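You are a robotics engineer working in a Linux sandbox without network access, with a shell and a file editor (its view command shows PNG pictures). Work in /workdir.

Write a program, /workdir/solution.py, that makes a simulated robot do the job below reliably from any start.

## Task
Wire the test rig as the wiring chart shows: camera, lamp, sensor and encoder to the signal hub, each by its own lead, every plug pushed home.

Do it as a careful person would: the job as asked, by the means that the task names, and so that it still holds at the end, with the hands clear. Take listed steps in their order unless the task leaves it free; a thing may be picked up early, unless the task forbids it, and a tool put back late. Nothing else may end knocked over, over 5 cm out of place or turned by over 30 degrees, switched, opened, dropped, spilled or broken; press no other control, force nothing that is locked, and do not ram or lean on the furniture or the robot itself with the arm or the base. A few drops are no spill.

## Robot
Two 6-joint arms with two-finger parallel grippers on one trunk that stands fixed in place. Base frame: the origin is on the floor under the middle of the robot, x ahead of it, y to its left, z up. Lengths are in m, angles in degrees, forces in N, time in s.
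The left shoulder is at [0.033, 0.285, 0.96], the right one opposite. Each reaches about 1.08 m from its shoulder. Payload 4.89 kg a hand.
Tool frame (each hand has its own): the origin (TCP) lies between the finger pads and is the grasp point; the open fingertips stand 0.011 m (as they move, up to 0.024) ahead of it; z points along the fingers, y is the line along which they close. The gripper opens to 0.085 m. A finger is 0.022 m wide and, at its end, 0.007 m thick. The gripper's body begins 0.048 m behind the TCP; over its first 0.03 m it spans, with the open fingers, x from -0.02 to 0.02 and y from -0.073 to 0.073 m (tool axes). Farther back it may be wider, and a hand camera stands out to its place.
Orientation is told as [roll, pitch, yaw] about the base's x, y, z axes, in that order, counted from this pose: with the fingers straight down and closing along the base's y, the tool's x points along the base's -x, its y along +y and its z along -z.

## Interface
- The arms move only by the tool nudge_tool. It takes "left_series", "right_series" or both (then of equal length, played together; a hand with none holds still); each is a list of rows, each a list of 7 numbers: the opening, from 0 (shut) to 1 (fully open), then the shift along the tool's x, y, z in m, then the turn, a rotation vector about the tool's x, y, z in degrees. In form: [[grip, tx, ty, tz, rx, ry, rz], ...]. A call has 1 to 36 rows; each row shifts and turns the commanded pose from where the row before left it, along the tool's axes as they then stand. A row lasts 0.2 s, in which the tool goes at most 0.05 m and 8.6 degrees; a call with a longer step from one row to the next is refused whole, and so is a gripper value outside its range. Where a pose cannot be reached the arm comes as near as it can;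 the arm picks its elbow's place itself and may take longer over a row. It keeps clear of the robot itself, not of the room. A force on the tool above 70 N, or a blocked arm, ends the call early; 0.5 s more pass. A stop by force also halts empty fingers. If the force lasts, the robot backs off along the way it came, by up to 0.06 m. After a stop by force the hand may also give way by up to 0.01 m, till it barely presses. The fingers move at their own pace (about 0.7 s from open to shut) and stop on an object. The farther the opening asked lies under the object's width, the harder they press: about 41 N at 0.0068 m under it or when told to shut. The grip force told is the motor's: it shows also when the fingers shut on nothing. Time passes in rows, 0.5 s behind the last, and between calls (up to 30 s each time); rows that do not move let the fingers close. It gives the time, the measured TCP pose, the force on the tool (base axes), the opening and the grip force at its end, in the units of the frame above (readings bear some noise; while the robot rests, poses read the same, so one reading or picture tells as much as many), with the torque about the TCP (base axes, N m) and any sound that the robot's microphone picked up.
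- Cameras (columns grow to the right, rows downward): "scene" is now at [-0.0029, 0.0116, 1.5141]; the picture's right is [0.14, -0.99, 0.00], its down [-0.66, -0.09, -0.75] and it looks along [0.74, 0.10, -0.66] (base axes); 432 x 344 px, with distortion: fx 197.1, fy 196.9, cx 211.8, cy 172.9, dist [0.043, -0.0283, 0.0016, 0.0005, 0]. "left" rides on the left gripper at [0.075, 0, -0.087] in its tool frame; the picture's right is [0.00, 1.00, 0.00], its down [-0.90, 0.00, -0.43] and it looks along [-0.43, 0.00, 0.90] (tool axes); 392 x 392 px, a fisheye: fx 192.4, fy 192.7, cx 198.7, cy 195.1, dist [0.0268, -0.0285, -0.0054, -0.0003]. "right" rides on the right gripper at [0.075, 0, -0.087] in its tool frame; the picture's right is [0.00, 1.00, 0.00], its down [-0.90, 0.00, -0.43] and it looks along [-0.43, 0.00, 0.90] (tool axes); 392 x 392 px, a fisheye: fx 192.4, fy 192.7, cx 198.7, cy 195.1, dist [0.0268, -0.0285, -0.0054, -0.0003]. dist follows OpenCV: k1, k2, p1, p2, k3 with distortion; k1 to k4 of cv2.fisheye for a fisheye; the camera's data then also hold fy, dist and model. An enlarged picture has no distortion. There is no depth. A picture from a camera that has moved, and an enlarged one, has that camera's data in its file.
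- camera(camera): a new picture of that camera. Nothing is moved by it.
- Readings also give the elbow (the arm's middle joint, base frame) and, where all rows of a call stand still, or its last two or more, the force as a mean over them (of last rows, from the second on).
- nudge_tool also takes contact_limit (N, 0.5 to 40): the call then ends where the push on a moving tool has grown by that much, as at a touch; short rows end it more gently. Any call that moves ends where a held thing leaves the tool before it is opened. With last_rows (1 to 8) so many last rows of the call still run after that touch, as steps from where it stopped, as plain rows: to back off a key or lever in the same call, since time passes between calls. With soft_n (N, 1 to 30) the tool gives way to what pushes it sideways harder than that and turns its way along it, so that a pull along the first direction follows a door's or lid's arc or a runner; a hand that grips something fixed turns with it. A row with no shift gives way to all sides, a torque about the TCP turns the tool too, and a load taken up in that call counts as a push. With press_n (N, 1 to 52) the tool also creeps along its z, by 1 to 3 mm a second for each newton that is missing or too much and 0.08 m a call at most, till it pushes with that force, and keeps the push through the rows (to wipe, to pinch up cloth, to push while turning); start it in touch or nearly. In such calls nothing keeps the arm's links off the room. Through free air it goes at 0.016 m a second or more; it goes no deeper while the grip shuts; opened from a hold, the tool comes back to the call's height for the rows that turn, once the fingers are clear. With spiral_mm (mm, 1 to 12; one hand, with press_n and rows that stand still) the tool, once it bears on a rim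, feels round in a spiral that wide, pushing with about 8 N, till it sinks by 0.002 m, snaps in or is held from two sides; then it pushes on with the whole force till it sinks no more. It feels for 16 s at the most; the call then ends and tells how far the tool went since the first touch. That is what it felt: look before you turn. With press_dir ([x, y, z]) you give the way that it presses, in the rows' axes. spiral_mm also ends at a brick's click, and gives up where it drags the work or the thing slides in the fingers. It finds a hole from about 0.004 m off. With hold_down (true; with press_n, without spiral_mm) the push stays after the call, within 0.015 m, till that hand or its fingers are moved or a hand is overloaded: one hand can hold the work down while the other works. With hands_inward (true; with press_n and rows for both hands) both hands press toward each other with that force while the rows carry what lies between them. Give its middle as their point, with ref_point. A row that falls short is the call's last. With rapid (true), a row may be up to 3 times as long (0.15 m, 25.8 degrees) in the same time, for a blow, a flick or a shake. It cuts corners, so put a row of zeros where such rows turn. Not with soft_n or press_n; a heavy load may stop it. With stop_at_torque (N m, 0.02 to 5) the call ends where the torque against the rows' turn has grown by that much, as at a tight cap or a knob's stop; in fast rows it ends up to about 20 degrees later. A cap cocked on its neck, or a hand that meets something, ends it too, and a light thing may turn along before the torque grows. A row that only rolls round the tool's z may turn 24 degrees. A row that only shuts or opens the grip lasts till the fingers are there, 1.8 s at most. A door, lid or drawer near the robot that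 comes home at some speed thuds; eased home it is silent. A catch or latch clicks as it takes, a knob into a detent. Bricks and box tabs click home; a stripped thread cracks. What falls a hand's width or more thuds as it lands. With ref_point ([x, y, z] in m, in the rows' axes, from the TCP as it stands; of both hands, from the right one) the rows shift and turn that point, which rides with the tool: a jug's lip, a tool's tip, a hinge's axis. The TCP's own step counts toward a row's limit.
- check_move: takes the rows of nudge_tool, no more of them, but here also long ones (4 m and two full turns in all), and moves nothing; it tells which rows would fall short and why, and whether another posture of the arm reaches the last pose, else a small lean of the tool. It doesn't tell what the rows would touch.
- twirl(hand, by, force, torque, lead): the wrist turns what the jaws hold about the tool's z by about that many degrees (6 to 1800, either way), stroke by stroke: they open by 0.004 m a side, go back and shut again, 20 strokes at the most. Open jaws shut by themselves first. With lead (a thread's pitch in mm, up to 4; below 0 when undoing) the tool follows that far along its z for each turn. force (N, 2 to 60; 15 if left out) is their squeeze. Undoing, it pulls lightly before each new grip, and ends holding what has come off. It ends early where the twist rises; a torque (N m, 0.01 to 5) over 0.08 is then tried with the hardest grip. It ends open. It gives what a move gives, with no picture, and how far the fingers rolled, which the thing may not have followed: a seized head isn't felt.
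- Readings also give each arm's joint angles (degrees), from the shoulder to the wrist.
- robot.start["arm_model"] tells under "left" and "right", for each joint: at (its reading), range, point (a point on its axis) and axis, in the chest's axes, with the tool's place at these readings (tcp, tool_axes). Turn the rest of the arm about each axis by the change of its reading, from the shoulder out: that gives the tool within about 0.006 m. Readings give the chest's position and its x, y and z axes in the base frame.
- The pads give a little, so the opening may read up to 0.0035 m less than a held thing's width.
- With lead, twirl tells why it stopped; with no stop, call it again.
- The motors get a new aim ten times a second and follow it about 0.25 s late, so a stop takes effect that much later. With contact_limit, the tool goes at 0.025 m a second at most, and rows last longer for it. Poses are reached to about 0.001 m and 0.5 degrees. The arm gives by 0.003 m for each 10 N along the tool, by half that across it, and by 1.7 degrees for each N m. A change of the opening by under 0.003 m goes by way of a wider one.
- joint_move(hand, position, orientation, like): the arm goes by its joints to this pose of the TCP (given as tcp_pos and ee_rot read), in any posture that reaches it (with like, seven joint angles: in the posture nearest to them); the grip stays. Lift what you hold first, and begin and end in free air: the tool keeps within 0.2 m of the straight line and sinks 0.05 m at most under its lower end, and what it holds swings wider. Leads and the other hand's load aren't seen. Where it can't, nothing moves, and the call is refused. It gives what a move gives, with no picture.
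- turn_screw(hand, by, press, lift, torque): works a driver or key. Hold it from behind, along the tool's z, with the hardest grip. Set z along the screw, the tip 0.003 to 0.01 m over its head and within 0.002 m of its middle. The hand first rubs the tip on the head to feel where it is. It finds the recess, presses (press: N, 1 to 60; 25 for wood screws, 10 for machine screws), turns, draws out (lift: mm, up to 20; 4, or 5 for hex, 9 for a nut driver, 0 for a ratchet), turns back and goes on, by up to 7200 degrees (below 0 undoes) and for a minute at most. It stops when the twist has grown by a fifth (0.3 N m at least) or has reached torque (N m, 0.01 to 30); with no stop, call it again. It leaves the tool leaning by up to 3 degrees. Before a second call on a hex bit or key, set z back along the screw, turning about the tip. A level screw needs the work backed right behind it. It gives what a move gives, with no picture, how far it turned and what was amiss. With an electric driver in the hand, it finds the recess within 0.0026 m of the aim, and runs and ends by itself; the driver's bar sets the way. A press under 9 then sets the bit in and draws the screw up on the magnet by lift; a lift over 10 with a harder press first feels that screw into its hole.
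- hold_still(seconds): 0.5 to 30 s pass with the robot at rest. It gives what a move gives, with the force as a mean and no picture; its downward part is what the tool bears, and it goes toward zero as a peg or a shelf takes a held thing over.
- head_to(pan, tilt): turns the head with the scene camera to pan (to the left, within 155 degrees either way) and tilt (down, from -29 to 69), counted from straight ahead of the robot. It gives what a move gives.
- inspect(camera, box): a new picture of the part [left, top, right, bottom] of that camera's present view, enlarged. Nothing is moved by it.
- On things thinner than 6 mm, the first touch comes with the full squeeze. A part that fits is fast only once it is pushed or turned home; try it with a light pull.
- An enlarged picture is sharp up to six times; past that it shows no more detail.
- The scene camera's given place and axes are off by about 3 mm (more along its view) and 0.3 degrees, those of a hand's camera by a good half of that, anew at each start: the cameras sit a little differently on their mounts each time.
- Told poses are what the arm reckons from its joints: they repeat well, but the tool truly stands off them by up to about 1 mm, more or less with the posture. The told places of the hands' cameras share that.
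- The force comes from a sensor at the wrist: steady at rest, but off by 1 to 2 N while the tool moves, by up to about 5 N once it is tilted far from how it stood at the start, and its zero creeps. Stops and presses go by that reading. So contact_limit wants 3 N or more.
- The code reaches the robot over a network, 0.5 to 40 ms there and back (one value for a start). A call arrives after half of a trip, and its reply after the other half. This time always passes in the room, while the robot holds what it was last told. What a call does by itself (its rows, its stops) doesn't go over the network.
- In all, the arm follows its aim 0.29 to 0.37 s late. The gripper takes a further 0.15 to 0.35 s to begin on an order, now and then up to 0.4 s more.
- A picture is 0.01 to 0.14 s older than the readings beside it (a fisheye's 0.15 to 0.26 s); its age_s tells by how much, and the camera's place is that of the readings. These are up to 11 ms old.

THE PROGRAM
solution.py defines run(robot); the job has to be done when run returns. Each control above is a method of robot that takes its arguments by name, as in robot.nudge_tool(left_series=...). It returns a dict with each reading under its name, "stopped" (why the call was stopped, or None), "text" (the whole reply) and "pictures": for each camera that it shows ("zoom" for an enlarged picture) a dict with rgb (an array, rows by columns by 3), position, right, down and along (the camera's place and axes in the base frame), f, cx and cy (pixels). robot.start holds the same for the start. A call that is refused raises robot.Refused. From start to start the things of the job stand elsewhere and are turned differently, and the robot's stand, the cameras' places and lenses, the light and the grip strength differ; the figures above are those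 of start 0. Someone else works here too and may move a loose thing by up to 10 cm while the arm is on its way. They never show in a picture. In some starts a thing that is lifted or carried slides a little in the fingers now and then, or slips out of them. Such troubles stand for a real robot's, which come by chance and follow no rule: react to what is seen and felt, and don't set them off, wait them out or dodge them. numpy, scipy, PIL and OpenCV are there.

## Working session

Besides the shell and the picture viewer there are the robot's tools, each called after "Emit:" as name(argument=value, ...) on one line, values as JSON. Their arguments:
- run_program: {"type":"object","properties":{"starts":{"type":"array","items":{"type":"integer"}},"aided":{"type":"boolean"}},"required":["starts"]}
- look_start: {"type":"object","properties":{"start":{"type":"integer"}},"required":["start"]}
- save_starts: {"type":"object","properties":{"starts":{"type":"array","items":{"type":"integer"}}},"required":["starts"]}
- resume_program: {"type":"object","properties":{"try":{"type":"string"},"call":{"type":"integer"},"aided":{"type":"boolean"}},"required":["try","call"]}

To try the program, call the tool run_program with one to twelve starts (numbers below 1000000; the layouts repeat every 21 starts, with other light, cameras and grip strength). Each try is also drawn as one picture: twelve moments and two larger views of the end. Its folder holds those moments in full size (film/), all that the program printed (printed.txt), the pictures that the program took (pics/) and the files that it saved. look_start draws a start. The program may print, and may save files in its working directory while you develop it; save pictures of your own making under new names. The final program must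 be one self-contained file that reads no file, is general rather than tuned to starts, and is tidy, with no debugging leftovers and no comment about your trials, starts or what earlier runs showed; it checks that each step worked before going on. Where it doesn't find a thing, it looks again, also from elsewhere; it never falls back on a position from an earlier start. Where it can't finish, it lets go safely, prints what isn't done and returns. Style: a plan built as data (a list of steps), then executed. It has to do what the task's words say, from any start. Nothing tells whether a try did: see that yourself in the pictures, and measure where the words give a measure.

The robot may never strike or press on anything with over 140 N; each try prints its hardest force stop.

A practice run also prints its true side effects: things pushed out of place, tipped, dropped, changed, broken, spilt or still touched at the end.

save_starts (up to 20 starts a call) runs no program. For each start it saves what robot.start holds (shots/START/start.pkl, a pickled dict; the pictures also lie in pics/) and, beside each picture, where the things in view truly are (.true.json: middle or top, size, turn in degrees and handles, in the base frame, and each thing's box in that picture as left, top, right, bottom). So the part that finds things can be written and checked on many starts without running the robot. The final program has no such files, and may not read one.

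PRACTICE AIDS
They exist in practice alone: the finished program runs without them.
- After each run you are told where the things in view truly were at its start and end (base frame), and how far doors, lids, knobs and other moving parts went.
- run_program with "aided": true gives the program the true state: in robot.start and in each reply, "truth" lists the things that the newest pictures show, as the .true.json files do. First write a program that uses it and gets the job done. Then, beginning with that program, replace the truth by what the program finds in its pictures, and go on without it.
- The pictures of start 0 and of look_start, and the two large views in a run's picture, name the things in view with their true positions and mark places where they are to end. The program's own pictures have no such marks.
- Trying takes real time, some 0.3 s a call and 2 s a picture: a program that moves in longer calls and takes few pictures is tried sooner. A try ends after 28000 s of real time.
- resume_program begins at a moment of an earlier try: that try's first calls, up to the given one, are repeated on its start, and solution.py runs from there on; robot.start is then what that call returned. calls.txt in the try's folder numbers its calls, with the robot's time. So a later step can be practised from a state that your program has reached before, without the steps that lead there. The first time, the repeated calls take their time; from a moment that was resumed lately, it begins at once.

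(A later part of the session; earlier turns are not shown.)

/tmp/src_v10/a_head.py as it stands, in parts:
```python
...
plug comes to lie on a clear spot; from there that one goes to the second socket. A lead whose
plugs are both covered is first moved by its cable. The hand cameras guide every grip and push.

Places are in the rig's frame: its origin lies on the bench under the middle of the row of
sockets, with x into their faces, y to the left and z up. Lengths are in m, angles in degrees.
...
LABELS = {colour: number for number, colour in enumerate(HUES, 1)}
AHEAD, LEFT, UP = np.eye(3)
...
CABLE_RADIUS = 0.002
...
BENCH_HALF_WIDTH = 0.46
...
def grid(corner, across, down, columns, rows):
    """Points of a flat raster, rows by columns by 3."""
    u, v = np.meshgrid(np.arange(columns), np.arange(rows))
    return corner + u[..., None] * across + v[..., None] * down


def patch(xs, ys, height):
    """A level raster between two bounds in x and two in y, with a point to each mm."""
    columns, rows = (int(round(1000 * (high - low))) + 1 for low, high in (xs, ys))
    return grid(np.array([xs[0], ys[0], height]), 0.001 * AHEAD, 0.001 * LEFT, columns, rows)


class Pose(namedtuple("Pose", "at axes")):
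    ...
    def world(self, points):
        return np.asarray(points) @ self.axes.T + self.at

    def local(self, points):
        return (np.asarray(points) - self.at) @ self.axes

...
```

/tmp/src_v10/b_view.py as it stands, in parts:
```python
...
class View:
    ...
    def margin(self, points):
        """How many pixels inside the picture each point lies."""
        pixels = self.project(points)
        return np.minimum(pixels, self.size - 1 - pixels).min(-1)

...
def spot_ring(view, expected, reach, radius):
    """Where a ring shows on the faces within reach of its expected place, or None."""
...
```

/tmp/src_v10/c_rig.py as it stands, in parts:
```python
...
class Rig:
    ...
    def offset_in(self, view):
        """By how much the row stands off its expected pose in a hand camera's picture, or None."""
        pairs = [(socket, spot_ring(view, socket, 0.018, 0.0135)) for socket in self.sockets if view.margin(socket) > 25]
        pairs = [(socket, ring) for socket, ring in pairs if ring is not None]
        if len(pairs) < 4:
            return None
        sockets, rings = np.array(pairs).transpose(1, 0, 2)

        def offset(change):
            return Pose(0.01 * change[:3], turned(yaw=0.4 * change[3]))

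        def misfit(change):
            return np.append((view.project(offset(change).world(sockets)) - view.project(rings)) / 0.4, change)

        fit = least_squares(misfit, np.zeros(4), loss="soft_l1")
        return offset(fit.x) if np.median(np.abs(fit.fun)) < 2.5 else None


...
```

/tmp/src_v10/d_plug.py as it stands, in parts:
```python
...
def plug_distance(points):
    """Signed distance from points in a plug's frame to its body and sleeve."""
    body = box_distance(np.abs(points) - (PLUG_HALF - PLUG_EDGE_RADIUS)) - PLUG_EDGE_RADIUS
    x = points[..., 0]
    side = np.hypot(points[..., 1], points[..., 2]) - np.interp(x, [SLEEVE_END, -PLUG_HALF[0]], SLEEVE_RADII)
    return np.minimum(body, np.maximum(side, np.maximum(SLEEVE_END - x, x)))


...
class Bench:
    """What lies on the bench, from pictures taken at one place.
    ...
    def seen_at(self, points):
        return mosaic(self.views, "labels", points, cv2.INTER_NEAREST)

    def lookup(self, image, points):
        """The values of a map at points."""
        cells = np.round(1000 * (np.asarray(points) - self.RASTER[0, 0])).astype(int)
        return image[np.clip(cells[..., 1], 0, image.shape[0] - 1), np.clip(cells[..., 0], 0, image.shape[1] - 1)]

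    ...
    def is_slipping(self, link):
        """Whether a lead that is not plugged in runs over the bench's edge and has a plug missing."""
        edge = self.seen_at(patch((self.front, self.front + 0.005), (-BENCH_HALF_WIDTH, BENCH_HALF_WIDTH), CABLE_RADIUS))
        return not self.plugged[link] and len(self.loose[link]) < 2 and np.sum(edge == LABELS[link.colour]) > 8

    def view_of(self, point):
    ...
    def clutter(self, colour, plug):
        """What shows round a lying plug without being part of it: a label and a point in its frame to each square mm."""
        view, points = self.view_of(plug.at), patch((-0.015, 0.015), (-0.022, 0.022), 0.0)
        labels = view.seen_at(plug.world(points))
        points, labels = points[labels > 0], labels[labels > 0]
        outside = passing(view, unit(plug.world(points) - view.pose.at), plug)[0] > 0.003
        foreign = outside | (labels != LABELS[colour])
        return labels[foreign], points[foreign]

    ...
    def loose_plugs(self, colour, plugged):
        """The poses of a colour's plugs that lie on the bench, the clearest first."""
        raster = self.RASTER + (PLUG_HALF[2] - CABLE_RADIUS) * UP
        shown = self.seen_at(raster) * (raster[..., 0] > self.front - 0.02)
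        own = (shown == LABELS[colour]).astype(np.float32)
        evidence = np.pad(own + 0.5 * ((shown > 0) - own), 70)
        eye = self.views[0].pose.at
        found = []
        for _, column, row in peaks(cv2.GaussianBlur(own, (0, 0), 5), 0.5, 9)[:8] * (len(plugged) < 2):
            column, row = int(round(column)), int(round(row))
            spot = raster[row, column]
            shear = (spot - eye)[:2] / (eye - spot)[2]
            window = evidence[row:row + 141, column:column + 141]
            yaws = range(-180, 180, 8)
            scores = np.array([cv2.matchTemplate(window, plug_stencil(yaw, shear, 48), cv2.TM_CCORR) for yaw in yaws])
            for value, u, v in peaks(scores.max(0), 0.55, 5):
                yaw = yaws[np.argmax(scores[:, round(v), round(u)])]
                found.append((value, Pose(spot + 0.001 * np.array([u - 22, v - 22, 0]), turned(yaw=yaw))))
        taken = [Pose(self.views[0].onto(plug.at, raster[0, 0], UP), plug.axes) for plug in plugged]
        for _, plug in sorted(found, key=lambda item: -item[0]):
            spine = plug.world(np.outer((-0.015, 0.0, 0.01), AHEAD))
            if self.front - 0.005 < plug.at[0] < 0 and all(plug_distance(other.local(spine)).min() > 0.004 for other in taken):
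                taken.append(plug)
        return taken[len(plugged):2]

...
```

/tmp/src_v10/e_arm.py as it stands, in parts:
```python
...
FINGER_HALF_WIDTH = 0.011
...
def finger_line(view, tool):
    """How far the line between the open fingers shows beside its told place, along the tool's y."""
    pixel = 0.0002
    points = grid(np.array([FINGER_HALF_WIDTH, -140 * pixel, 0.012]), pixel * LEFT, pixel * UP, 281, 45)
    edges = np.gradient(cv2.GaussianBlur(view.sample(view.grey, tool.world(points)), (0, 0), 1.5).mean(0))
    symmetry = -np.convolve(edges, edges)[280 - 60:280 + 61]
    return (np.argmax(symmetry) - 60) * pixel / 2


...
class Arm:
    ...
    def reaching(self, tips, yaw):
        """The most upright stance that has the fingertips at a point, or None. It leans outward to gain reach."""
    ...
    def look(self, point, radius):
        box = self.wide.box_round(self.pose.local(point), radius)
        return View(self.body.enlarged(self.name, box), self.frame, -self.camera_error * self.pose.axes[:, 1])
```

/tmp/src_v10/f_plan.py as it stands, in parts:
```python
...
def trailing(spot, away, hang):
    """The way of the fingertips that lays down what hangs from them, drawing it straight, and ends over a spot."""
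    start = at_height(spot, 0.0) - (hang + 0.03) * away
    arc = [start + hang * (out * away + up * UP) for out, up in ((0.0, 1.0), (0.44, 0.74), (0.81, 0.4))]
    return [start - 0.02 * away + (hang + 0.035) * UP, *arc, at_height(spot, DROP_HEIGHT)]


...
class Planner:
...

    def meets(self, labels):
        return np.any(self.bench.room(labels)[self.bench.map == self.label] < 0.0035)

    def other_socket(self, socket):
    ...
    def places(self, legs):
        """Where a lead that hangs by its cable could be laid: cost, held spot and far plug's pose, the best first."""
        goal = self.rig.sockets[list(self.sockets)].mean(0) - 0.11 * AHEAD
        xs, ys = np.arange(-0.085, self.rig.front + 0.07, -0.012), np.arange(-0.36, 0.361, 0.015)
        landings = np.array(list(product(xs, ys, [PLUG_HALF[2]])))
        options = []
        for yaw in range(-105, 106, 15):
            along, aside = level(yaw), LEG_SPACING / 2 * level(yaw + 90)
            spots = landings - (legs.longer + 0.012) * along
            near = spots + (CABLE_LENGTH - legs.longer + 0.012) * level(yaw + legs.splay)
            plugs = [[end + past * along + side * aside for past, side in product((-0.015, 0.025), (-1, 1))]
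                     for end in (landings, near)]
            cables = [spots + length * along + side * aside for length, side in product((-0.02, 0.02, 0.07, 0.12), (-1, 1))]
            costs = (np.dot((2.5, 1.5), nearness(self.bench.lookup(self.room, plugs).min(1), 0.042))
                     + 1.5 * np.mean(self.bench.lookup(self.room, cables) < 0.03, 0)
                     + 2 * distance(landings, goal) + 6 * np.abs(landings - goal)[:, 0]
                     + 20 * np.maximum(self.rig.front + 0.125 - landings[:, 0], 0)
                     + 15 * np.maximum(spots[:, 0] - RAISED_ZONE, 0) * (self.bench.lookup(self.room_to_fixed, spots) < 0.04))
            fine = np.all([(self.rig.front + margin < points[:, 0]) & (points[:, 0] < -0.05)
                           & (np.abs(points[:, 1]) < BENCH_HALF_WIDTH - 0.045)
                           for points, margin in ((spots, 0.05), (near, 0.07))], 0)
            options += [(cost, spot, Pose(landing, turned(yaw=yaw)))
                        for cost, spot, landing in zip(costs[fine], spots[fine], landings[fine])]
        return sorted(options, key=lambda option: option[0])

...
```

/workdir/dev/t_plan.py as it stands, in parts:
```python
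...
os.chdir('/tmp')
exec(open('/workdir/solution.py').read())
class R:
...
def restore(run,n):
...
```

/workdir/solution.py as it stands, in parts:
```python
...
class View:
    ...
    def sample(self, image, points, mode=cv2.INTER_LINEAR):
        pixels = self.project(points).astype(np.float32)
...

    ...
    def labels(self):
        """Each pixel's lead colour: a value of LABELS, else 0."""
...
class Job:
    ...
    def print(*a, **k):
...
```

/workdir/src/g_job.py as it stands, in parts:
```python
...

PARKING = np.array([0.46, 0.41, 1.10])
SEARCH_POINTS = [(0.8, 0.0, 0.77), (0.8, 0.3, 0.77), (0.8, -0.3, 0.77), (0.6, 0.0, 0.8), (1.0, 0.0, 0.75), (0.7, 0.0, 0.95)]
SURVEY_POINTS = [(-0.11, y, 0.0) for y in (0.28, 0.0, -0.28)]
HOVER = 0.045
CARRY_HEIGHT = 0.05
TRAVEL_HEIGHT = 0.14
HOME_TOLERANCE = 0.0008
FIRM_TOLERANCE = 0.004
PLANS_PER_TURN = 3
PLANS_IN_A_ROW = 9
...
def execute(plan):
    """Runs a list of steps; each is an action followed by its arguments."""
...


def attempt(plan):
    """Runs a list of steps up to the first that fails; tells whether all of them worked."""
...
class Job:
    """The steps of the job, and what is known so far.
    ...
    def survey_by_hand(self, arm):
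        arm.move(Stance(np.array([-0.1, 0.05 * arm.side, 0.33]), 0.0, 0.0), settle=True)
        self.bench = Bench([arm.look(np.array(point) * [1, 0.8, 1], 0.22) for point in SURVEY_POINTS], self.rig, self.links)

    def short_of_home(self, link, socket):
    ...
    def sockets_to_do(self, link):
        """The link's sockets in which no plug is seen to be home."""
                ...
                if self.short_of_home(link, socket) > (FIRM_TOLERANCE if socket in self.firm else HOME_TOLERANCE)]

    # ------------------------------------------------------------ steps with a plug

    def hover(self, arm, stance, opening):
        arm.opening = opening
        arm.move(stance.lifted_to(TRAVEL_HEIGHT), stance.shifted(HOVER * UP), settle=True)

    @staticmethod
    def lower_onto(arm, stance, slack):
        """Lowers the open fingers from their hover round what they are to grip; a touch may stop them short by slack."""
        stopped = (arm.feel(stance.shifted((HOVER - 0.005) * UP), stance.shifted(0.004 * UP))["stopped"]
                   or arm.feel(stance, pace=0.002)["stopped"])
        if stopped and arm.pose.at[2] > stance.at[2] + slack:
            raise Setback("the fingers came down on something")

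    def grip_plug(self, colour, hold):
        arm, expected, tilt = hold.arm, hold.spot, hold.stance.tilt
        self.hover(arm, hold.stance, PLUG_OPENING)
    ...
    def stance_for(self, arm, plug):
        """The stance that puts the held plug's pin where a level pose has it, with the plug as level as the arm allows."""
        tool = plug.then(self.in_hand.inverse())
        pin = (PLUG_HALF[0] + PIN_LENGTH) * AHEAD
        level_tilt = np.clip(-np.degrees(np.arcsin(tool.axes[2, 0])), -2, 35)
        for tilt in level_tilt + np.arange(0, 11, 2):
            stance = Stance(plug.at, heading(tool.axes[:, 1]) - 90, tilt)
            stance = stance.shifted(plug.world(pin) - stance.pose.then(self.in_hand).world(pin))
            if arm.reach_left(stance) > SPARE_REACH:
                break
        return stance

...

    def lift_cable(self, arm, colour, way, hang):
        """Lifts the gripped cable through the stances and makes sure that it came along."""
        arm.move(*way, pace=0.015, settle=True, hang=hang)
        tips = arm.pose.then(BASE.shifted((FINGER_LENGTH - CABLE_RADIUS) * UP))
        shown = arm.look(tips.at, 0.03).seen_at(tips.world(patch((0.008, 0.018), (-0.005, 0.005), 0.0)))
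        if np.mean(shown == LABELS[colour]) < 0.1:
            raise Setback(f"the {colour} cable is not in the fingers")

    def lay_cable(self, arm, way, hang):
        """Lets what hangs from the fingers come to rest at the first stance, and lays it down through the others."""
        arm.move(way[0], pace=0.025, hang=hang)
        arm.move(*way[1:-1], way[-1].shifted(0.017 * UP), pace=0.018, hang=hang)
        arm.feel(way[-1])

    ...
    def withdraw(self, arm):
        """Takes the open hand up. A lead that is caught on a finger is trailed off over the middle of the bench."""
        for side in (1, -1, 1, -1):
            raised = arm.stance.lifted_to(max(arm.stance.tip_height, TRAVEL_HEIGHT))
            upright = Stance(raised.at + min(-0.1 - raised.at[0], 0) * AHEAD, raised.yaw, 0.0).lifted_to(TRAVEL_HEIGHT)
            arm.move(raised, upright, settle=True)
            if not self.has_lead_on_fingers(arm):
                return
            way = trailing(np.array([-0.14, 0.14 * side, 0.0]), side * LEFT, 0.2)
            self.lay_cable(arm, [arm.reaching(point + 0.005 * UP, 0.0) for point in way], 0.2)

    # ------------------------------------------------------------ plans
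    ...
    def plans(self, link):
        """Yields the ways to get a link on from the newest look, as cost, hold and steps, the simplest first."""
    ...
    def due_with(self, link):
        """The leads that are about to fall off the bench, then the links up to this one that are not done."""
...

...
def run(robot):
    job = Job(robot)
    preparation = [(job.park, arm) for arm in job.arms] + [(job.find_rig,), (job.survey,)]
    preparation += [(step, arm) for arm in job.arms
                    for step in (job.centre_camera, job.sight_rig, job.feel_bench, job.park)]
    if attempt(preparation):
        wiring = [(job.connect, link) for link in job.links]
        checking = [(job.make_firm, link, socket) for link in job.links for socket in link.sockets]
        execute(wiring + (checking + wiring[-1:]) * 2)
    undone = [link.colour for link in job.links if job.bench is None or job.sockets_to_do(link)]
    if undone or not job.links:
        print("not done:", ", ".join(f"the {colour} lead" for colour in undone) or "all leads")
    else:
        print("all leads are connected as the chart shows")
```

```bash
cd /workdir && python3 - <<'E'
def sub(p, old, new):
    s=open(p).read()
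    assert s.count(old)==1, (p, old, s.count(old))
    open(p,'w').write(s.replace(old,new))

sub('src/a_head.py','''plugs are both covered is first moved by its cable. The hand cameras guide every grip and push.
''','''plugs are both covered is first moved by its cable. The hand cameras guide every grip and push.
At the end, each plug that may have been tugged since it went in is pushed home once more.
''')
sub('src/f_plan.py','''    def meets(self, labels):
''','''    def meets(self, labels):
        """Whether the lead touches or crosses one with any of these labels."""
''')
sub('src/g_job.py','''            way = trailing(np.array([-0.14, 0.14 * side, 0.0]), side * LEFT, 0.2)
            self.lay_cable(arm, [arm.reaching(point + 0.005 * UP, 0.0) for point in way], 0.2)
''','''            points = trailing(np.array([-0.14, 0.14 * side, 0.0]), side * LEFT, 0.2)
            way = [arm.reaching(point + 0.005 * UP, 0.0) for point in points]
            if all(way):
                self.lay_cable(arm, way, 0.2)
''')
sub('src/g_job.py','''    job = Job(robot)
    preparation = [(job.park, arm) for arm in job.arms] + [(job.find_rig,), (job.survey,)]
    preparation += [(step, arm) for arm in job.arms
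                    for step in (job.centre_camera, job.sight_rig, job.feel_bench, job.park)]
    if attempt(preparation):
        wiring = [(job.connect, link) for link in job.links]
        checking = [(job.make_firm, link, socket) for link in job.links for socket in link.sockets]
        execute(wiring + (checking + wiring[-1:]) * 2)
''','''    job = Job(robot)
    parking = [(job.park, arm) for arm in job.arms]
    calibration = [(step, arm) for arm in job.arms
                   for step in (job.centre_camera, job.sight_rig, job.feel_bench, job.park)]
    preparation = [*parking, (job.find_rig,), (job.survey,), *calibration]
    if attempt(preparation) or attempt(preparation):
        wiring = [(job.connect, link) for link in job.links]
        checking = [(job.make_firm, link, socket) for link in job.links for socket in link.sockets]
        execute(wiring + (checking + wiring[-1:]) * 2)
    else:
        attempt(parking)
''')
sub('src/e_arm.py','''    pixel = 0.0002
    points = grid(np.array([FINGER_HALF_WIDTH, -140 * pixel, 0.012]), pixel * LEFT, pixel * UP, 281, 45)
    edges = np.gradient(cv2.GaussianBlur(view.sample(view.grey, tool.world(points)), (0, 0), 1.5).mean(0))
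    symmetry = -np.convolve(edges, edges)[280 - 60:280 + 61]
    return (np.argmax(symmetry) - 60) * pixel / 2
''','''    pixel, half, most = 0.0002, 140, 60
    points = grid(np.array([FINGER_HALF_WIDTH, -half * pixel, 0.012]), pixel * LEFT, pixel * UP, 2 * half + 1, 45)
    edges = np.gradient(cv2.GaussianBlur(view.sample(view.grey, tool.world(points)), (0, 0), 1.5).mean(0))
    symmetry = -np.convolve(edges, edges)[2 * half - most:2 * half + most + 1]
    return (np.argmax(symmetry) - most) * pixel / 2
''')
E
./build.sh final; awk 'length>120{print FILENAME": "FNR": "length}' src/*.py; python3 -m pyflakes solution.py 2>&1 | head; python3 - <<'E'
import ast,re,collections
s=open('/workdir/solution.py').read(); t=ast.parse(s)
words=collections.Counter(re.findall(r'\w+',re.sub(r'""".*?"""|#.*?\n','',s,flags=re.S)))
names=set()
for n in ast.walk(t):
    if isinstance(n,(ast.FunctionDef,ast.ClassDef)): names.add(n.name)
    elif isinstance(n,ast.Name) and isinstance(n.ctx,ast.Store): names.add(n.id)
    elif isinstance(n,ast.Attribute) and isinstance(n.ctx,ast.Store): names.add(n.attr)
    elif isinstance(n,ast.alias): names.add((n.asname or n.name).split('.')[0])
    elif isinstance(n,ast.arg): names.add(n.arg)
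print('used once:',[n for n in names if words[n]<2])
# unused locals / args per function
for f in ast.walk(t):
    if isinstance(f,ast.FunctionDef):
        st={n.id for n in ast.walk(f) if isinstance(n,ast.Name) and isinstance(n.ctx,ast.Store)}|{a.arg for a in f.args.args}
        ld={n.id for n in ast.walk(f) if isinstance(n,ast.Name) and isinstance(n.ctx,ast.Load)}
        if st-ld-{'_'}: print(f.name,st-ld-{'_'})
E
```

```text
1598 solution.py
src/c_rig.py: 70: 121
src/d_plug.py: 162: 121
src/d_plug.py: 169: 121
src/d_plug.py: 208: 127
src/f_plan.py: 261: 124
src/f_plan.py: 266: 125
src/g_job.py: 4: 124
src/g_job.py: 120: 124
src/g_job.py: 140: 121
src/g_job.py: 176: 123
python3.13: No module named pyflakes
used once: ['run']
hover {'self'}
lift_cable {'self'}
lay_cable {'self'}
```

```bash
cd /workdir && python3 - <<'E'
def sub(p, old, new):
    s=open(p).read()
    assert s.count(old)==1, (p, old, s.count(old))
    open(p,'w').write(s.replace(old,new))
sub('src/c_rig.py','''        pairs = [(socket, spot_ring(view, socket, 0.018, 0.0135)) for socket in self.sockets if view.margin(socket) > 25]
        pairs = [(socket, ring) for socket, ring in pairs if ring is not None]
''','''        pairs = [(socket, ring) for socket in self.sockets
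                 if view.margin(socket) > 25 and (ring := spot_ring(view, socket, 0.018, 0.0135)) is not None]
''')
sub('src/d_plug.py','''        edge = self.seen_at(patch((self.front, self.front + 0.005), (-BENCH_HALF_WIDTH, BENCH_HALF_WIDTH), CABLE_RADIUS))
        return not self.plugged[link] and len(self.loose[link]) < 2 and np.sum(edge == LABELS[link.colour]) > 8
''','''        edge = patch((self.front, self.front + 0.005), (-BENCH_HALF_WIDTH, BENCH_HALF_WIDTH), CABLE_RADIUS)
        on_edge = np.sum(self.seen_at(edge) == LABELS[link.colour]) > 8
        return on_edge and not self.plugged[link] and len(self.loose[link]) < 2
''')
sub('src/d_plug.py','''"""What shows round a lying plug without being part of it: a label and a point in its frame to each square mm."""''',
 '''"""What shows round a lying plug without being part of it: for each square mm a label and its place."""''')
sub('src/d_plug.py','''            if self.front - 0.005 < plug.at[0] < 0 and all(plug_distance(other.local(spine)).min() > 0.004 for other in taken):
''','''            apart = all(plug_distance(other.local(spine)).min() > 0.004 for other in taken)
            if apart and self.front - 0.005 < plug.at[0] < 0:
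''')
sub('src/f_plan.py','''            cables = [spots + length * along + side * aside for length, side in product((-0.02, 0.02, 0.07, 0.12), (-1, 1))]
''','''            cables = [spots + length * along + side * aside
                      for length, side in product((-0.02, 0.02, 0.07, 0.12), (-1, 1))]
            by_fixed = self.bench.lookup(self.room_to_fixed, spots) < 0.04
''')
sub('src/f_plan.py','''(self.bench.lookup(self.room_to_fixed, spots) < 0.04))
''','''by_fixed)
''')
sub('src/g_job.py','''SEARCH_POINTS = [(0.8, 0.0, 0.77), (0.8, 0.3, 0.77), (0.8, -0.3, 0.77), (0.6, 0.0, 0.8), (1.0, 0.0, 0.75), (0.7, 0.0, 0.95)]
''','''SEARCH_POINTS = [(0.8, 0.0, 0.77), (0.8, 0.3, 0.77), (0.8, -0.3, 0.77),
                 (0.6, 0.0, 0.8), (1.0, 0.0, 0.75), (0.7, 0.0, 0.95)]
''')
sub('src/g_job.py','''        self.bench = Bench([arm.look(np.array(point) * [1, 0.8, 1], 0.22) for point in SURVEY_POINTS], self.rig, self.links)
''','''        views = [arm.look(np.array(point) * [1, 0.8, 1], 0.22) for point in SURVEY_POINTS]
        self.bench = Bench(views, self.rig, self.links)
''')
sub('src/g_job.py','''"""Lowers the open fingers from their hover round what they are to grip; a touch may stop them short by slack."""''',
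 '''"""Lowers the hovering fingers round what they are to grip; a touch may stop them short by slack."""''')
sub('src/g_job.py','''"""The stance that puts the held plug's pin where a level pose has it, with the plug as level as the arm allows."""''',
 '''"""The stance that puts the held plug's pin where a level pose has it, as level as the arm allows."""''')
sub('src/g_job.py','''    def hover(self, arm, stance, opening):
''','''    @staticmethod
    def hover(arm, stance, opening):
''')
sub('src/g_job.py','''    def lift_cable(self, arm, colour, way, hang):
''','''    @staticmethod
    def lift_cable(arm, colour, way, hang):
''')
sub('src/g_job.py','''    def lay_cable(self, arm, way, hang):
''','''    @staticmethod
    def lay_cable(arm, way, hang):
''')
sub('src/g_job.py','''PARKING = np.array([0.46, 0.41, 1.10])
''','''# In the base frame: where the left hand waits, and where the head looks for the rig, in turn.
PARKING = np.array([0.46, 0.41, 1.10])
''')
sub('src/g_job.py','''SURVEY_POINTS = [(-0.11''','''
SURVEY_POINTS = [(-0.11''')
sub('src/g_job.py','''HOME_TOLERANCE = 0.0008
FIRM_TOLERANCE = 0.004
''','''HOME_TOLERANCE = 0.0008  # how far out a plug may seem to stand, and count as home
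FIRM_TOLERANCE = 0.004  # the same for a plug that was felt to go home
''')
E
./build.sh; awk 'length>120{print FILENAME": "FNR": "length}' src/*.py
cat > dev/t_fuzz.py <<'E'
exec(open('/workdir/dev/first.py').read())
import random,traceback,warnings
warnings.simplefilter('error')
files=sorted(glob.glob('/workdir/runs/0[23][0-9]_start*/stock*.pkl')); random.seed(int(A[0])); random.shuffle(files)
t0=time.time(); k=0; worst=0
for f in files:
    if time.time()-t0>float(A[1]): break
    run,n=f.split('/')[3],int(f[-7:-4])
    try:
        if not os.path.exists(f'/workdir/runs/{run}/start.pkl'): continue
        job=restore(run,n)
        for l in job.links:
            job.due_with(l)
            if job.sockets_to_do(l):
                t=time.time(); list(job.plans(l)); worst=max(worst,time.time()-t); k+=1
    except Exception:
        print(run,n,traceback.format_exc()[-500:],flush=True)
print('plans',k,'worst',worst)
E
(OMP_NUM_THREADS=1 python3 dev/t_fuzz.py 1 500 > /tmp/f1.txt 2>&1 &) ; OMP_NUM_THREADS=1 python3 dev/t_fuzz.py 2 500 > /tmp/f2.txt 2>&1; sleep 8; tail -30 /tmp/f1.txt /tmp/f2.txt
```

```text
1709 solution.pytail: option used in invalid context -- 3
```

```bash
for f in /tmp/f1.txt /tmp/f2.txt; do wc -l $f; tail -n 25 $f; done
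```

```text
4451 /tmp/f1.txt
  File "<string>", line 11, in restore
ResourceWarning: unclosed file <_io.BufferedReader name='/workdir/runs/027_start327/stock271.pkl'>
Exception ignored in: <_io.FileIO name='stock271.pkl' mode='wb' closefd=True>
Traceback (most recent call last):
  File "<string>", line 1680, in _logged_stock
ResourceWarning: unclosed file <_io.BufferedWriter name='stock271.pkl'>
Exception ignored in: <_io.FileIO name='/workdir/runs/026_start69/start.pkl' mode='rb' closefd=True>
Traceback (most recent call last):
  File "<string>", line 10, in restore
ResourceWarning: unclosed file <_io.BufferedReader name='/workdir/runs/026_start69/start.pkl'>
Exception ignored in: <_io.FileIO name='start.pkl' mode='wb' closefd=True>
Traceback (most recent call last):
  File "<string>", line 1689, in _logged_init
ResourceWarning: unclosed file <_io.BufferedWriter name='start.pkl'>
Exception ignored in: <_io.FileIO name='/workdir/runs/026_start69/stock012.pkl' mode='rb' closefd=True>
Traceback (most recent call last):
  File "<string>", line 11, in restore
ResourceWarning: unclosed file <_io.BufferedReader name='/workdir/runs/026_start69/stock012.pkl'>
Exception ignored in: <_io.FileIO name='stock012.pkl' mode='wb' closefd=True>
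Traceback (most recent call last):
  File "<string>", line 1680, in _logged_stock
ResourceWarning: unclosed file <_io.BufferedWriter name='stock012.pkl'>
plans 514 worst 1.3450019359588623
Exception ignored in: <_io.FileIO name='log.txt' mode='wb' closefd=True>
ResourceWarning: unclosed file <_io.TextIOWrapper name='log.txt' mode='w' encoding='UTF-8'>
4627 /tmp/f2.txt
  File "<string>", line 11, in restore
ResourceWarning: unclosed file <_io.BufferedReader name='/workdir/runs/035_start700/stock209.pkl'>
Exception ignored in: <_io.FileIO name='stock209.pkl' mode='wb' closefd=True>
Traceback (most recent call last):
  File "<string>", line 1680, in _logged_stock
ResourceWarning: unclosed file <_io.BufferedWriter name='stock209.pkl'>
Exception ignored in: <_io.FileIO name='/workdir/runs/026_start256/start.pkl' mode='rb' closefd=True>
Traceback (most recent call last):
  File "<string>", line 10, in restore
ResourceWarning: unclosed file <_io.BufferedReader name='/workdir/runs/026_start256/start.pkl'>
Exception ignored in: <_io.FileIO name='start.pkl' mode='wb' closefd=True>
Traceback (most recent call last):
  File "<string>", line 1689, in _logged_init
ResourceWarning: unclosed file <_io.BufferedWriter name='start.pkl'>
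Exception ignored in: <_io.FileIO name='/workdir/runs/026_start256/stock199.pkl' mode='rb' closefd=True>
Traceback (most recent call last):
  File "<string>", line 11, in restore
ResourceWarning: unclosed file <_io.BufferedReader name='/workdir/runs/026_start256/stock199.pkl'>
Exception ignored in: <_io.FileIO name='stock199.pkl' mode='wb' closefd=True>
Traceback (most recent call last):
  File "<string>", line 1680, in _logged_stock
ResourceWarning: unclosed file <_io.BufferedWriter name='stock199.pkl'>
plans 473 worst 1.2294456958770752
Exception ignored in: <_io.FileIO name='log.txt' mode='wb' closefd=True>
ResourceWarning: unclosed file <_io.TextIOWrapper name='log.txt' mode='w' encoding='UTF-8'>
```

```bash
cat /tmp/f1.txt /tmp/f2.txt | grep -E '^[A-Za-z]*(Error|Warning)|^0[0-9][0-9]_' | sed 's/<.*//' | sort | uniq -c; cd /workdir; rm -rf /tmp/src_v11; cp -r src /tmp/src_v11
```

```text
   2270 ResourceWarning: unclosed file 
```

Emit:
run_program(starts=[840,842,843,844,846,849,852,854,855,857,858,859], aided=false)

```text
start 840: the program ran to its end; ended at 592 s after 335 calls; force stops 0; side effects: none; picture: runs/037_start840/film.png
truly, at the start (base frame, m): blue lead middle [0.682, -0.098, 0.743]; blue plug middle [0.728, 0.022, 0.747], turned 170.0 degrees; blue plug middle [0.68, 0.031, 0.747], turned 170.0 degrees; yellow lead middle [0.745, -0.258, 0.743]; yellow plug middle [0.789, -0.137, 0.747], turned 171.0 degrees; yellow plug middle [0.742, -0.129, 0.747], turned 171.0 degrees; green lead middle [0.778, 0.22, 0.743]; green plug middle [0.75, 0.095, 0.747], turned -2.0 degrees; green plug middle [0.798, 0.093, 0.747], turned -2.0 degrees; red lead middle [0.665, 0.292, 0.743]; red plug middle [0.648, 0.164, 0.747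], turned 3.0 degrees; red plug middle [0.696, 0.167, 0.747], turned 3.0 degrees; wash bowl middle [0.7, 0.62, 0.938], turned 180.0 degrees
truly, at the end (base frame, m): blue lead middle [0.69, 0.185, 0.754]; blue plug middle [0.809, 0.09, 0.77], turned 90.0 degrees; blue plug middle [0.809, 0.275, 0.77], turned 90.0 degrees; yellow lead middle [0.69, 0.087, 0.754]; yellow plug middle [0.809, -0.01, 0.77], turned 90.0 degrees; yellow plug middle [0.809, 0.185, 0.77], turned 90.0 degrees; green lead middle [0.703, -0.057, 0.766]; green plug middle [0.809, 0.04, 0.77], turned 90.0 degrees; green plug middle [0.809, -0.155, 0.77], turned 36.0 degrees; red lead middle [0.689, -0.15, 0.754]; red plug middle [0.809, -0.245, 0.77], turned 90.0 degrees; red plug middle [0.808, -0.06, 0.771], turned 90.0 degrees; wash bowl middle [0.7, 0.62, 0.938], turned 180.0 degrees
setback: the fingers came down on something
all leads are connected as the chart shows

start 842: the program ran to its end; ended at 533 s after 289 calls; force stops 0; side effects: none; picture: runs/037_start842/film.png
truly, at the start (base frame, m): blue lead middle [0.71, -0.076, 0.743]; blue plug middle [0.769, 0.038, 0.747], turned 163.0 degrees; blue plug middle [0.723, 0.052, 0.747], turned 163.0 degrees; yellow lead middle [0.823, -0.186, 0.743]; yellow plug middle [0.829, -0.056, 0.747], turned -167.0 degrees; yellow plug middle [0.782, -0.066, 0.747], turned -167.0 degrees; green lead middle [0.765, 0.306, 0.745]; green plug middle [0.777, 0.175, 0.747], turned 17.0 degrees; green plug middle [0.826, 0.196, 0.747], turned 13.0 degrees; red lead middle [0.744, 0.354, 0.744]; red plug middle [0.683, 0.239, 0.747], turned -15.0 degrees; red plug middle [0.731, 0.227, 0.747], turned -18.0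 degrees
truly, at the end (base frame, m): blue lead middle [0.74, 0.229, 0.753]; blue plug middle [0.859, 0.14, 0.77], turned 90.0 degrees; blue plug middle [0.859, 0.325, 0.77], turned 90.0 degrees; yellow lead middle [0.741, 0.14, 0.753]; yellow plug middle [0.859, 0.04, 0.77], turned 90.0 degrees; yellow plug middle [0.859, 0.235, 0.77], turned 90.0 degrees; green lead middle [0.741, -0.004, 0.753]; green plug middle [0.859, -0.105, 0.77], turned 90.0 degrees; green plug middle [0.859, 0.09, 0.77], turned 90.0 degrees; red lead middle [0.739, -0.102, 0.754]; red plug middle [0.859, -0.195, 0.77], turned 90.0 degrees; red plug middle [0.859, -0.01, 0.77], turned 90.0 degrees; wash bowl middle [0.75, 0.67, 0.938], turned 180.0 degrees
all leads are connected as the chart shows

start 843: the program ran to its end; ended at 497 s after 288 calls; force stops 0; side effects: none; picture: runs/037_start843/film.png
truly, at the start (base frame, m): blue lead middle [0.715, -0.139, 0.743]; blue plug middle [0.723, -0.007, 0.747], turned -150.0 degrees; blue plug middle [0.681, -0.031, 0.747], turned -150.0 degrees; yellow lead middle [0.764, -0.285, 0.743]; yellow plug middle [0.791, -0.159, 0.747], turned 179.0 degrees; yellow plug middle [0.743, -0.158, 0.747], turned 179.0 degrees; green lead middle [0.689, 0.199, 0.743]; green plug middle [0.725, 0.082, 0.747], turned 35.0 degrees; green plug middle [0.773, 0.095, 0.747], turned 27.0 degrees; red lead middle [0.606, 0.236, 0.742]; red plug middle [0.669, 0.125, 0.747], turned 40.0 degrees; red plug middle [0.706, 0.155, 0.747], turned 38.0 degrees; wash bowl middle [0.7, 0.62, 0.938], turned 180.0 degrees; measuring jug middle [0.9, 0.75, 0.972], turned 20.0 degrees
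truly, at the end (base frame, m): blue lead middle [0.696, 0.208, 0.755]; blue plug middle [0.809, 0.09, 0.77], turned 90.0 degrees; blue plug middle [0.809, 0.274, 0.77], turned 91.0 degrees; yellow lead middle [0.691, 0.086, 0.756]; yellow plug middle [0.809, -0.01, 0.77], turned 89.0 degrees; yellow plug middle [0.809, 0.185, 0.77], turned 90.0 degrees; green lead middle [0.691, -0.054, 0.753]; green plug middle [0.809, -0.155, 0.77], turned 90.0 degrees; green plug middle [0.809, 0.04, 0.77], turned 90.0 degrees; red lead middle [0.689, -0.149, 0.754]; red plug middle [0.809, -0.245, 0.77], turned 90.0 degrees; red plug middle [0.808, -0.06, 0.771], turned 90.0 degrees; wash bowl middle [0.7, 0.62, 0.938], turned 180.0 degrees
all leads are connected as the chart shows

start 844: the program ran to its end; ended at 554 s after 315 calls; force stops 0; side effects: none; picture: runs/037_start844/film.png
truly, at the start (base frame, m): blue lead middle [0.619, -0.181, 0.743]; blue plug middle [0.681, -0.068, 0.747], turned 162.0 degrees; blue plug middle [0.635, -0.053, 0.747], turned 162.0 degrees; yellow lead middle [0.703, -0.226, 0.743]; yellow plug middle [0.776, -0.12, 0.747], turned 156.0 degrees; yellow plug middle [0.733, -0.101, 0.747], turned 156.0 degrees; green lead middle [0.724, 0.152, 0.743]; green plug middle [0.677, 0.03, 0.747], turned -2.0 degrees; green plug middle [0.725, 0.028, 0.747], turned -2.0 degrees; red lead middle [0.612, 0.254, 0.743]; red plug middle [0.633, 0.127, 0.747], turned 20.0 degrees; red plug middle [0.678, 0.144, 0.747], turned 20.0 degrees
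truly, at the end (base frame, m): blue lead middle [0.69, 0.184, 0.754]; blue plug middle [0.809, 0.09, 0.77], turned 90.0 degrees; blue plug middle [0.809, 0.275, 0.77], turned 90.0 degrees; yellow lead middle [0.69, 0.088, 0.754]; yellow plug middle [0.809, -0.01, 0.77], turned 90.0 degrees; yellow plug middle [0.809, 0.185, 0.77], turned 90.0 degrees; green lead middle [0.691, -0.049, 0.754]; green plug middle [0.809, -0.155, 0.77], turned 90.0 degrees; green plug middle [0.809, 0.04, 0.77], turned 90.0 degrees; red lead middle [0.689, -0.15, 0.754]; red plug middle [0.809, -0.245, 0.77], turned 90.0 degrees; red plug middle [0.809, -0.06, 0.77], turned 90.0 degrees; wash bowl middle [0.7, 0.62, 0.938], turned 180.0 degrees
all leads are connected as the chart shows

start 846: the program ran to its end; ended at 503 s after 290 calls; force stops 0; side effects: none; picture: runs/037_start846/film.png
truly, at the start (base frame, m): blue lead middle [0.729, -0.122, 0.743]; blue plug middle [0.78, -0.002, 0.747], turned -166.0 degrees; blue plug middle [0.734, -0.014, 0.747], turned -166.0 degrees; yellow lead middle [0.789, -0.31, 0.743]; yellow plug middle [0.766, -0.18, 0.747], turned -147.0 degrees; yellow plug middle [0.726, -0.206, 0.747], turned -147.0 degrees; green lead middle [0.735, 0.205, 0.743]; green plug middle [0.734, 0.076, 0.747], turned 10.0 degrees; green plug middle [0.781, 0.084, 0.747], turned 10.0 degrees; red lead middle [0.631, 0.175, 0.743]; red plug middle [0.635, 0.046, 0.747], turned 13.0 degrees; red plug middle [0.682, 0.056, 0.747], turned 13.0 degrees; wash bowl middle [0.7, 0.57, 0.938], turned 180.0 degrees
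truly, at the end (base frame, m): blue lead middle [0.694, 0.153, 0.754]; blue plug middle [0.809, 0.04, 0.77], turned 90.0 degrees; blue plug middle [0.809, 0.225, 0.771], turned 90.0 degrees; yellow lead middle [0.692, 0.046, 0.753]; yellow plug middle [0.809, -0.06, 0.77], turned 90.0 degrees; yellow plug middle [0.809, 0.134, 0.77], turned 90.0 degrees; green lead middle [0.69, -0.109, 0.754]; green plug middle [0.809, -0.205, 0.77], turned 90.0 degrees; green plug middle [0.809, -0.01, 0.77], turned 90.0 degrees; red lead middle [0.69, -0.196, 0.754]; red plug middle [0.809, -0.295, 0.77], turned 90.0 degrees; red plug middle [0.809, -0.11, 0.77], turned 90.0 degrees; wash bowl middle [0.7, 0.57, 0.938], turned 180.0 degrees
all leads are connected as the chart shows

start 849: the program ran to its end; ended at 553 s after 311 calls; force stops 0; side effects: none; picture: runs/037_start849/film.png
truly, at the start (base frame, m): blue lead middle [0.676, -0.124, 0.743]; blue plug middle [0.673, 0.005, 0.747], turned -167.0 degrees; blue plug middle [0.625, -0.005, 0.747], turned -167.0 degrees; yellow lead middle [0.738, -0.237, 0.744]; yellow plug middle [0.771, -0.111, 0.747], turned 176.0 degrees; yellow plug middle [0.714, -0.11, 0.75], turned 176.0 degrees; green lead middle [0.765, 0.208, 0.744]; green plug middle [0.736, 0.087, 0.747], turned -11.0 degrees; green plug middle [0.783, 0.078, 0.747], turned -11.0 degrees; red lead middle [0.744, 0.291, 0.743]; red plug middle [0.666, 0.188, 0.747], turned -27.0 degrees; red plug middle [0.709, 0.167, 0.747], turned -27.0 degrees; wash bowl middle [0.7, 0.62, 0.938], turned 180.0 degrees
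truly, at the end (base frame, m): blue lead middle [0.69, 0.183, 0.754]; blue plug middle [0.809, 0.089, 0.77], turned 90.0 degrees; blue plug middle [0.809, 0.275, 0.771], turned 90.0 degrees; yellow lead middle [0.69, 0.089, 0.753]; yellow plug middle [0.809, -0.01, 0.77], turned 90.0 degrees; yellow plug middle [0.809, 0.185, 0.769], turned 90.0 degrees; green lead middle [0.69, -0.061, 0.754]; green plug middle [0.809, -0.155, 0.77], turned 89.0 degrees; green plug middle [0.809, 0.04, 0.77], turned 90.0 degrees; red lead middle [0.689, -0.154, 0.755]; red plug middle [0.809, -0.245, 0.77], turned 90.0 degrees; red plug middle [0.809, -0.06, 0.77], turned 90.0 degrees; wash bowl middle [0.7, 0.62, 0.938], turned 180.0 degrees
all leads are connected as the chart shows

start 852: the program ran to its end; ended at 598 s after 334 calls; force stops 0; side effects: none; picture: runs/037_start852/film.png
truly, at the start (base frame, m): blue lead middle [0.733, -0.142, 0.743]; blue plug middle [0.749, -0.012, 0.747], turned -171.0 degrees; blue plug middle [0.702, -0.02, 0.747], turned -171.0 degrees; yellow lead middle [0.822, -0.209, 0.743]; yellow plug middle [0.816, -0.08, 0.747], turned -166.0 degrees; yellow plug middle [0.769, -0.091, 0.747], turned -166.0 degrees; green lead middle [0.829, 0.161, 0.744]; green plug middle [0.763, 0.058, 0.747], turned -33.0 degrees; green plug middle [0.803, 0.032, 0.747], turned -33.0 degrees; red lead middle [0.785, 0.242, 0.743]; red plug middle [0.687, 0.158, 0.747], turned -38.0 degrees; red plug middle [0.725, 0.128, 0.747], turned -38.0 degrees; wash bowl middle [0.75, 0.67, 0.938], turned 180.0 degrees
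truly, at the end (base frame, m): blue lead middle [0.74, 0.239, 0.755]; blue plug middle [0.859, 0.14, 0.771], turned 90.0 degrees; blue plug middle [0.859, 0.324, 0.771], turned 91.0 degrees; yellow lead middle [0.748, 0.164, 0.765]; yellow plug middle [0.859, 0.04, 0.77], turned 88.0 degrees; yellow plug middle [0.859, 0.235, 0.77], turned 90.0 degrees; green lead middle [0.744, -0.024, 0.755]; green plug middle [0.859, -0.105, 0.77], turned 90.0 degrees; green plug middle [0.859, 0.09, 0.77], turned 90.0 degrees; red lead middle [0.739, -0.1, 0.755]; red plug middle [0.859, -0.195, 0.77], turned 90.0 degrees; red plug middle [0.859, -0.01, 0.77], turned 90.0 degrees; wash bowl middle [0.75, 0.67, 0.938], turned 180.0 degrees
setback: a lead lies over the red plug
setback: the left arm fell short
all leads are connected as the chart shows

start 854: the program ran to its end; ended at 511 s after 289 calls; force stops 0; side effects: none; picture: runs/037_start854/film.png
truly, at the start (base frame, m): blue lead middle [0.683, -0.192, 0.743]; blue plug middle [0.686, -0.063, 0.747], turned -171.0 degrees; blue plug middle [0.639, -0.071, 0.747], turned -171.0 degrees; yellow lead middle [0.76, -0.139, 0.743]; yellow plug middle [0.776, -0.011, 0.747], turned -176.0 degrees; yellow plug middle [0.728, -0.014, 0.747], turned -176.0 degrees; green lead middle [0.703, 0.277, 0.743]; green plug middle [0.732, 0.152, 0.747], turned 24.0 degrees; green plug middle [0.776, 0.171, 0.747], turned 24.0 degrees; red lead middle [0.714, 0.188, 0.748]; red plug middle [0.637, 0.087, 0.747], turned -26.0 degrees; red plug middle [0.681, 0.066, 0.747], turned -26.0 degrees; wash bowl middle [0.7, 0.62, 0.938], turned 180.0 degrees
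truly, at the end (base frame, m): blue lead middle [0.689, 0.181, 0.754]; blue plug middle [0.809, 0.09, 0.77], turned 90.0 degrees; blue plug middle [0.809, 0.275, 0.77], turned 90.0 degrees; yellow lead middle [0.691, 0.085, 0.754]; yellow plug middle [0.809, -0.01, 0.77], turned 90.0 degrees; yellow plug middle [0.809, 0.185, 0.77], turned 90.0 degrees; green lead middle [0.69, -0.058, 0.754]; green plug middle [0.809, -0.155, 0.77], turned 90.0 degrees; green plug middle [0.809, 0.04, 0.77], turned 90.0 degrees; red lead middle [0.69, -0.146, 0.757]; red plug middle [0.809, -0.245, 0.77], turned 90.0 degrees; red plug middle [0.809, -0.06, 0.77], turned 90.0 degrees; wash bowl middle [0.7, 0.62, 0.938], turned 180.0 degrees
all leads are connected as the chart shows

start 855: the program ran to its end; ended at 553 s after 317 calls; force stops 0; side effects: none; picture: runs/037_start855/film.png
truly, at the start (base frame, m): blue lead middle [0.623, -0.104, 0.743]; blue plug middle [0.708, -0.007, 0.747], turned 149.0 degrees; blue plug middle [0.666, 0.017, 0.747], turned 149.0 degrees; yellow lead middle [0.708, -0.224, 0.743]; yellow plug middle [0.755, -0.104, 0.747], turned 170.0 degrees; yellow plug middle [0.708, -0.095, 0.747], turned 170.0 degrees; green lead middle [0.754, 0.243, 0.745]; green plug middle [0.745, 0.116, 0.747], turned 7.0 degrees; green plug middle [0.795, 0.118, 0.747], turned 7.0 degrees; red lead middle [0.715, 0.258, 0.743]; red plug middle [0.633, 0.16, 0.747], turned -29.0 degrees; red plug middle [0.676, 0.136, 0.747], turned -25.0 degrees; wash bowl middle [0.7, 0.62, 0.938], turned 180.0 degrees
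truly, at the end (base frame, m): blue lead middle [0.689, 0.184, 0.754]; blue plug middle [0.809, 0.09, 0.77], turned 90.0 degrees; blue plug middle [0.809, 0.275, 0.77], turned 90.0 degrees; yellow lead middle [0.69, 0.087, 0.755]; yellow plug middle [0.809, -0.01, 0.77], turned 90.0 degrees; yellow plug middle [0.809, 0.185, 0.771], turned 90.0 degrees; green lead middle [0.692, -0.055, 0.757]; green plug middle [0.809, -0.155, 0.77], turned -172.0 degrees; green plug middle [0.809, 0.04, 0.77], turned 154.0 degrees; red lead middle [0.69, -0.144, 0.758]; red plug middle [0.809, -0.245, 0.77], turned 36.0 degrees; red plug middle [0.809, -0.06, 0.77], turned 90.0 degrees; wash bowl middle [0.7, 0.62, 0.938], turned 180.0 degrees
all leads are connected as the chart shows

start 857: the program ran to its end; ended at 575 s after 325 calls; force stops 0; side effects: none; picture: runs/037_start857/film.png
truly, at the start (base frame, m): blue lead middle [0.751, -0.074, 0.743]; blue plug middle [0.767, 0.055, 0.747], turned -171.0 degrees; blue plug middle [0.72, 0.048, 0.747], turned -171.0 degrees; yellow lead middle [0.839, -0.166, 0.743]; yellow plug middle [0.84, -0.034, 0.747], turned -159.0 degrees; yellow plug middle [0.795, -0.051, 0.747], turned -159.0 degrees; green lead middle [0.81, 0.273, 0.745]; green plug middle [0.793, 0.151, 0.748], turned 6.0 degrees; green plug middle [0.839, 0.143, 0.747], turned 4.0 degrees; red lead middle [0.78, 0.272, 0.743]; red plug middle [0.704, 0.169, 0.747], turned -26.0 degrees; red plug middle [0.746, 0.148, 0.747], turned -21.0 degrees; wash bowl middle [0.75, 0.67, 0.938], turned 180.0 degrees
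truly, at the end (base frame, m): blue lead middle [0.745, 0.26, 0.763]; blue plug middle [0.858, 0.141, 0.77], turned 87.0 degrees; blue plug middle [0.859, 0.325, 0.77], turned 90.0 degrees; yellow lead middle [0.74, 0.136, 0.756]; yellow plug middle [0.859, 0.04, 0.77], turned 90.0 degrees; yellow plug middle [0.859, 0.234, 0.77], turned 91.0 degrees; green lead middle [0.743, -0.018, 0.755]; green plug middle [0.859, -0.105, 0.77], turned 90.0 degrees; green plug middle [0.859, 0.09, 0.77], turned 90.0 degrees; red lead middle [0.748, -0.095, 0.77]; red plug middle [0.859, -0.01, 0.77], turned -14.0 degrees; red plug middle [0.859, -0.195, 0.77], turned 90.0 degrees; wash bowl middle [0.75, 0.67, 0.938], turned 180.0 degrees
all leads are connected as the chart shows

start 858: the program ran to its end; ended at 563 s after 312 calls; force stops 0; side effects: none; picture: runs/037_start858/film.png
truly, at the start (base frame, m): blue lead middle [0.608, -0.266, 0.743]; blue plug middle [0.679, -0.158, 0.747], turned 158.0 degrees; blue plug middle [0.634, -0.14, 0.747], turned 158.0 degrees; yellow lead middle [0.725, -0.355, 0.743]; yellow plug middle [0.773, -0.236, 0.747], turned 169.0 degrees; yellow plug middle [0.726, -0.227, 0.747], turned 169.0 degrees; green lead middle [0.711, 0.109, 0.743]; green plug middle [0.744, -0.019, 0.747], turned 34.0 degrees; green plug middle [0.784, 0.008, 0.747], turned 34.0 degrees; red lead middle [0.613, 0.165, 0.743]; red plug middle [0.651, 0.042, 0.747], turned 28.0 degrees; red plug middle [0.694, 0.065, 0.747], turned 28.0 degrees; wash bowl middle [0.7, 0.52, 0.938], turned 180.0 degrees
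truly, at the end (base frame, m): blue lead middle [0.689, 0.085, 0.755]; blue plug middle [0.809, -0.01, 0.77], turned 90.0 degrees; blue plug middle [0.808, 0.175, 0.771], turned 91.0 degrees; yellow lead middle [0.69, -0.012, 0.754]; yellow plug middle [0.809, -0.11, 0.77], turned 90.0 degrees; yellow plug middle [0.809, 0.085, 0.77], turned 90.0 degrees; green lead middle [0.691, -0.148, 0.754]; green plug middle [0.809, -0.255, 0.77], turned 90.0 degrees; green plug middle [0.809, -0.06, 0.77], turned 90.0 degrees; red lead middle [0.689, -0.249, 0.755]; red plug middle [0.809, -0.345, 0.77], turned 90.0 degrees; red plug middle [0.809, -0.16, 0.771], turned 90.0 degrees; wash bowl middle [0.7, 0.52, 0.938], turned 180.0 degrees
all leads are connected as the chart shows

start 859: the program ran to its end; ended at 525 s after 302 calls; force stops 0; side effects: none; picture: runs/037_start859/film.png
truly, at the start (base frame, m): blue lead middle [0.76, -0.357, 0.743]; blue plug middle [0.754, -0.229, 0.747], turned -167.0 degrees; blue plug middle [0.707, -0.24, 0.747], turned -167.0 degrees; yellow lead middle [0.772, -0.202, 0.744]; yellow plug middle [0.835, -0.094, 0.747], turned 156.0 degrees; yellow plug middle [0.791, -0.074, 0.747], turned 156.0 degrees; green lead middle [0.778, 0.191, 0.743]; green plug middle [0.782, 0.062, 0.747], turned 12.0 degrees; red lead middle [0.757, 0.056, 0.744]; red plug middle [0.682, -0.047, 0.747], turned -26.0 degrees; red plug middle [0.725, -0.067, 0.747], turned -26.0 degrees; wash bowl middle [0.75, 0.57, 0.938], turned 180.0 degrees
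truly, at the end (base frame, m): blue lead middle [0.74, 0.13, 0.754]; blue plug middle [0.859, 0.04, 0.77], turned 90.0 degrees; blue plug middle [0.859, 0.225, 0.771], turned 90.0 degrees; yellow lead middle [0.741, 0.031, 0.753]; yellow plug middle [0.859, -0.06, 0.77], turned 90.0 degrees; yellow plug middle [0.859, 0.134, 0.77], turned 91.0 degrees; green lead middle [0.74, -0.109, 0.754]; green plug middle [0.859, -0.205, 0.77], turned 90.0 degrees; green plug middle [0.859, -0.01, 0.77], turned 90.0 degrees; red lead middle [0.739, -0.204, 0.754]; red plug middle [0.859, -0.295, 0.77], turned 90.0 degrees; red plug middle [0.859, -0.11, 0.77], turned 90.0 degrees; wash bowl middle [0.75, 0.57, 0.938], turned 180.0 degrees
all leads are connected as the chart shows
```

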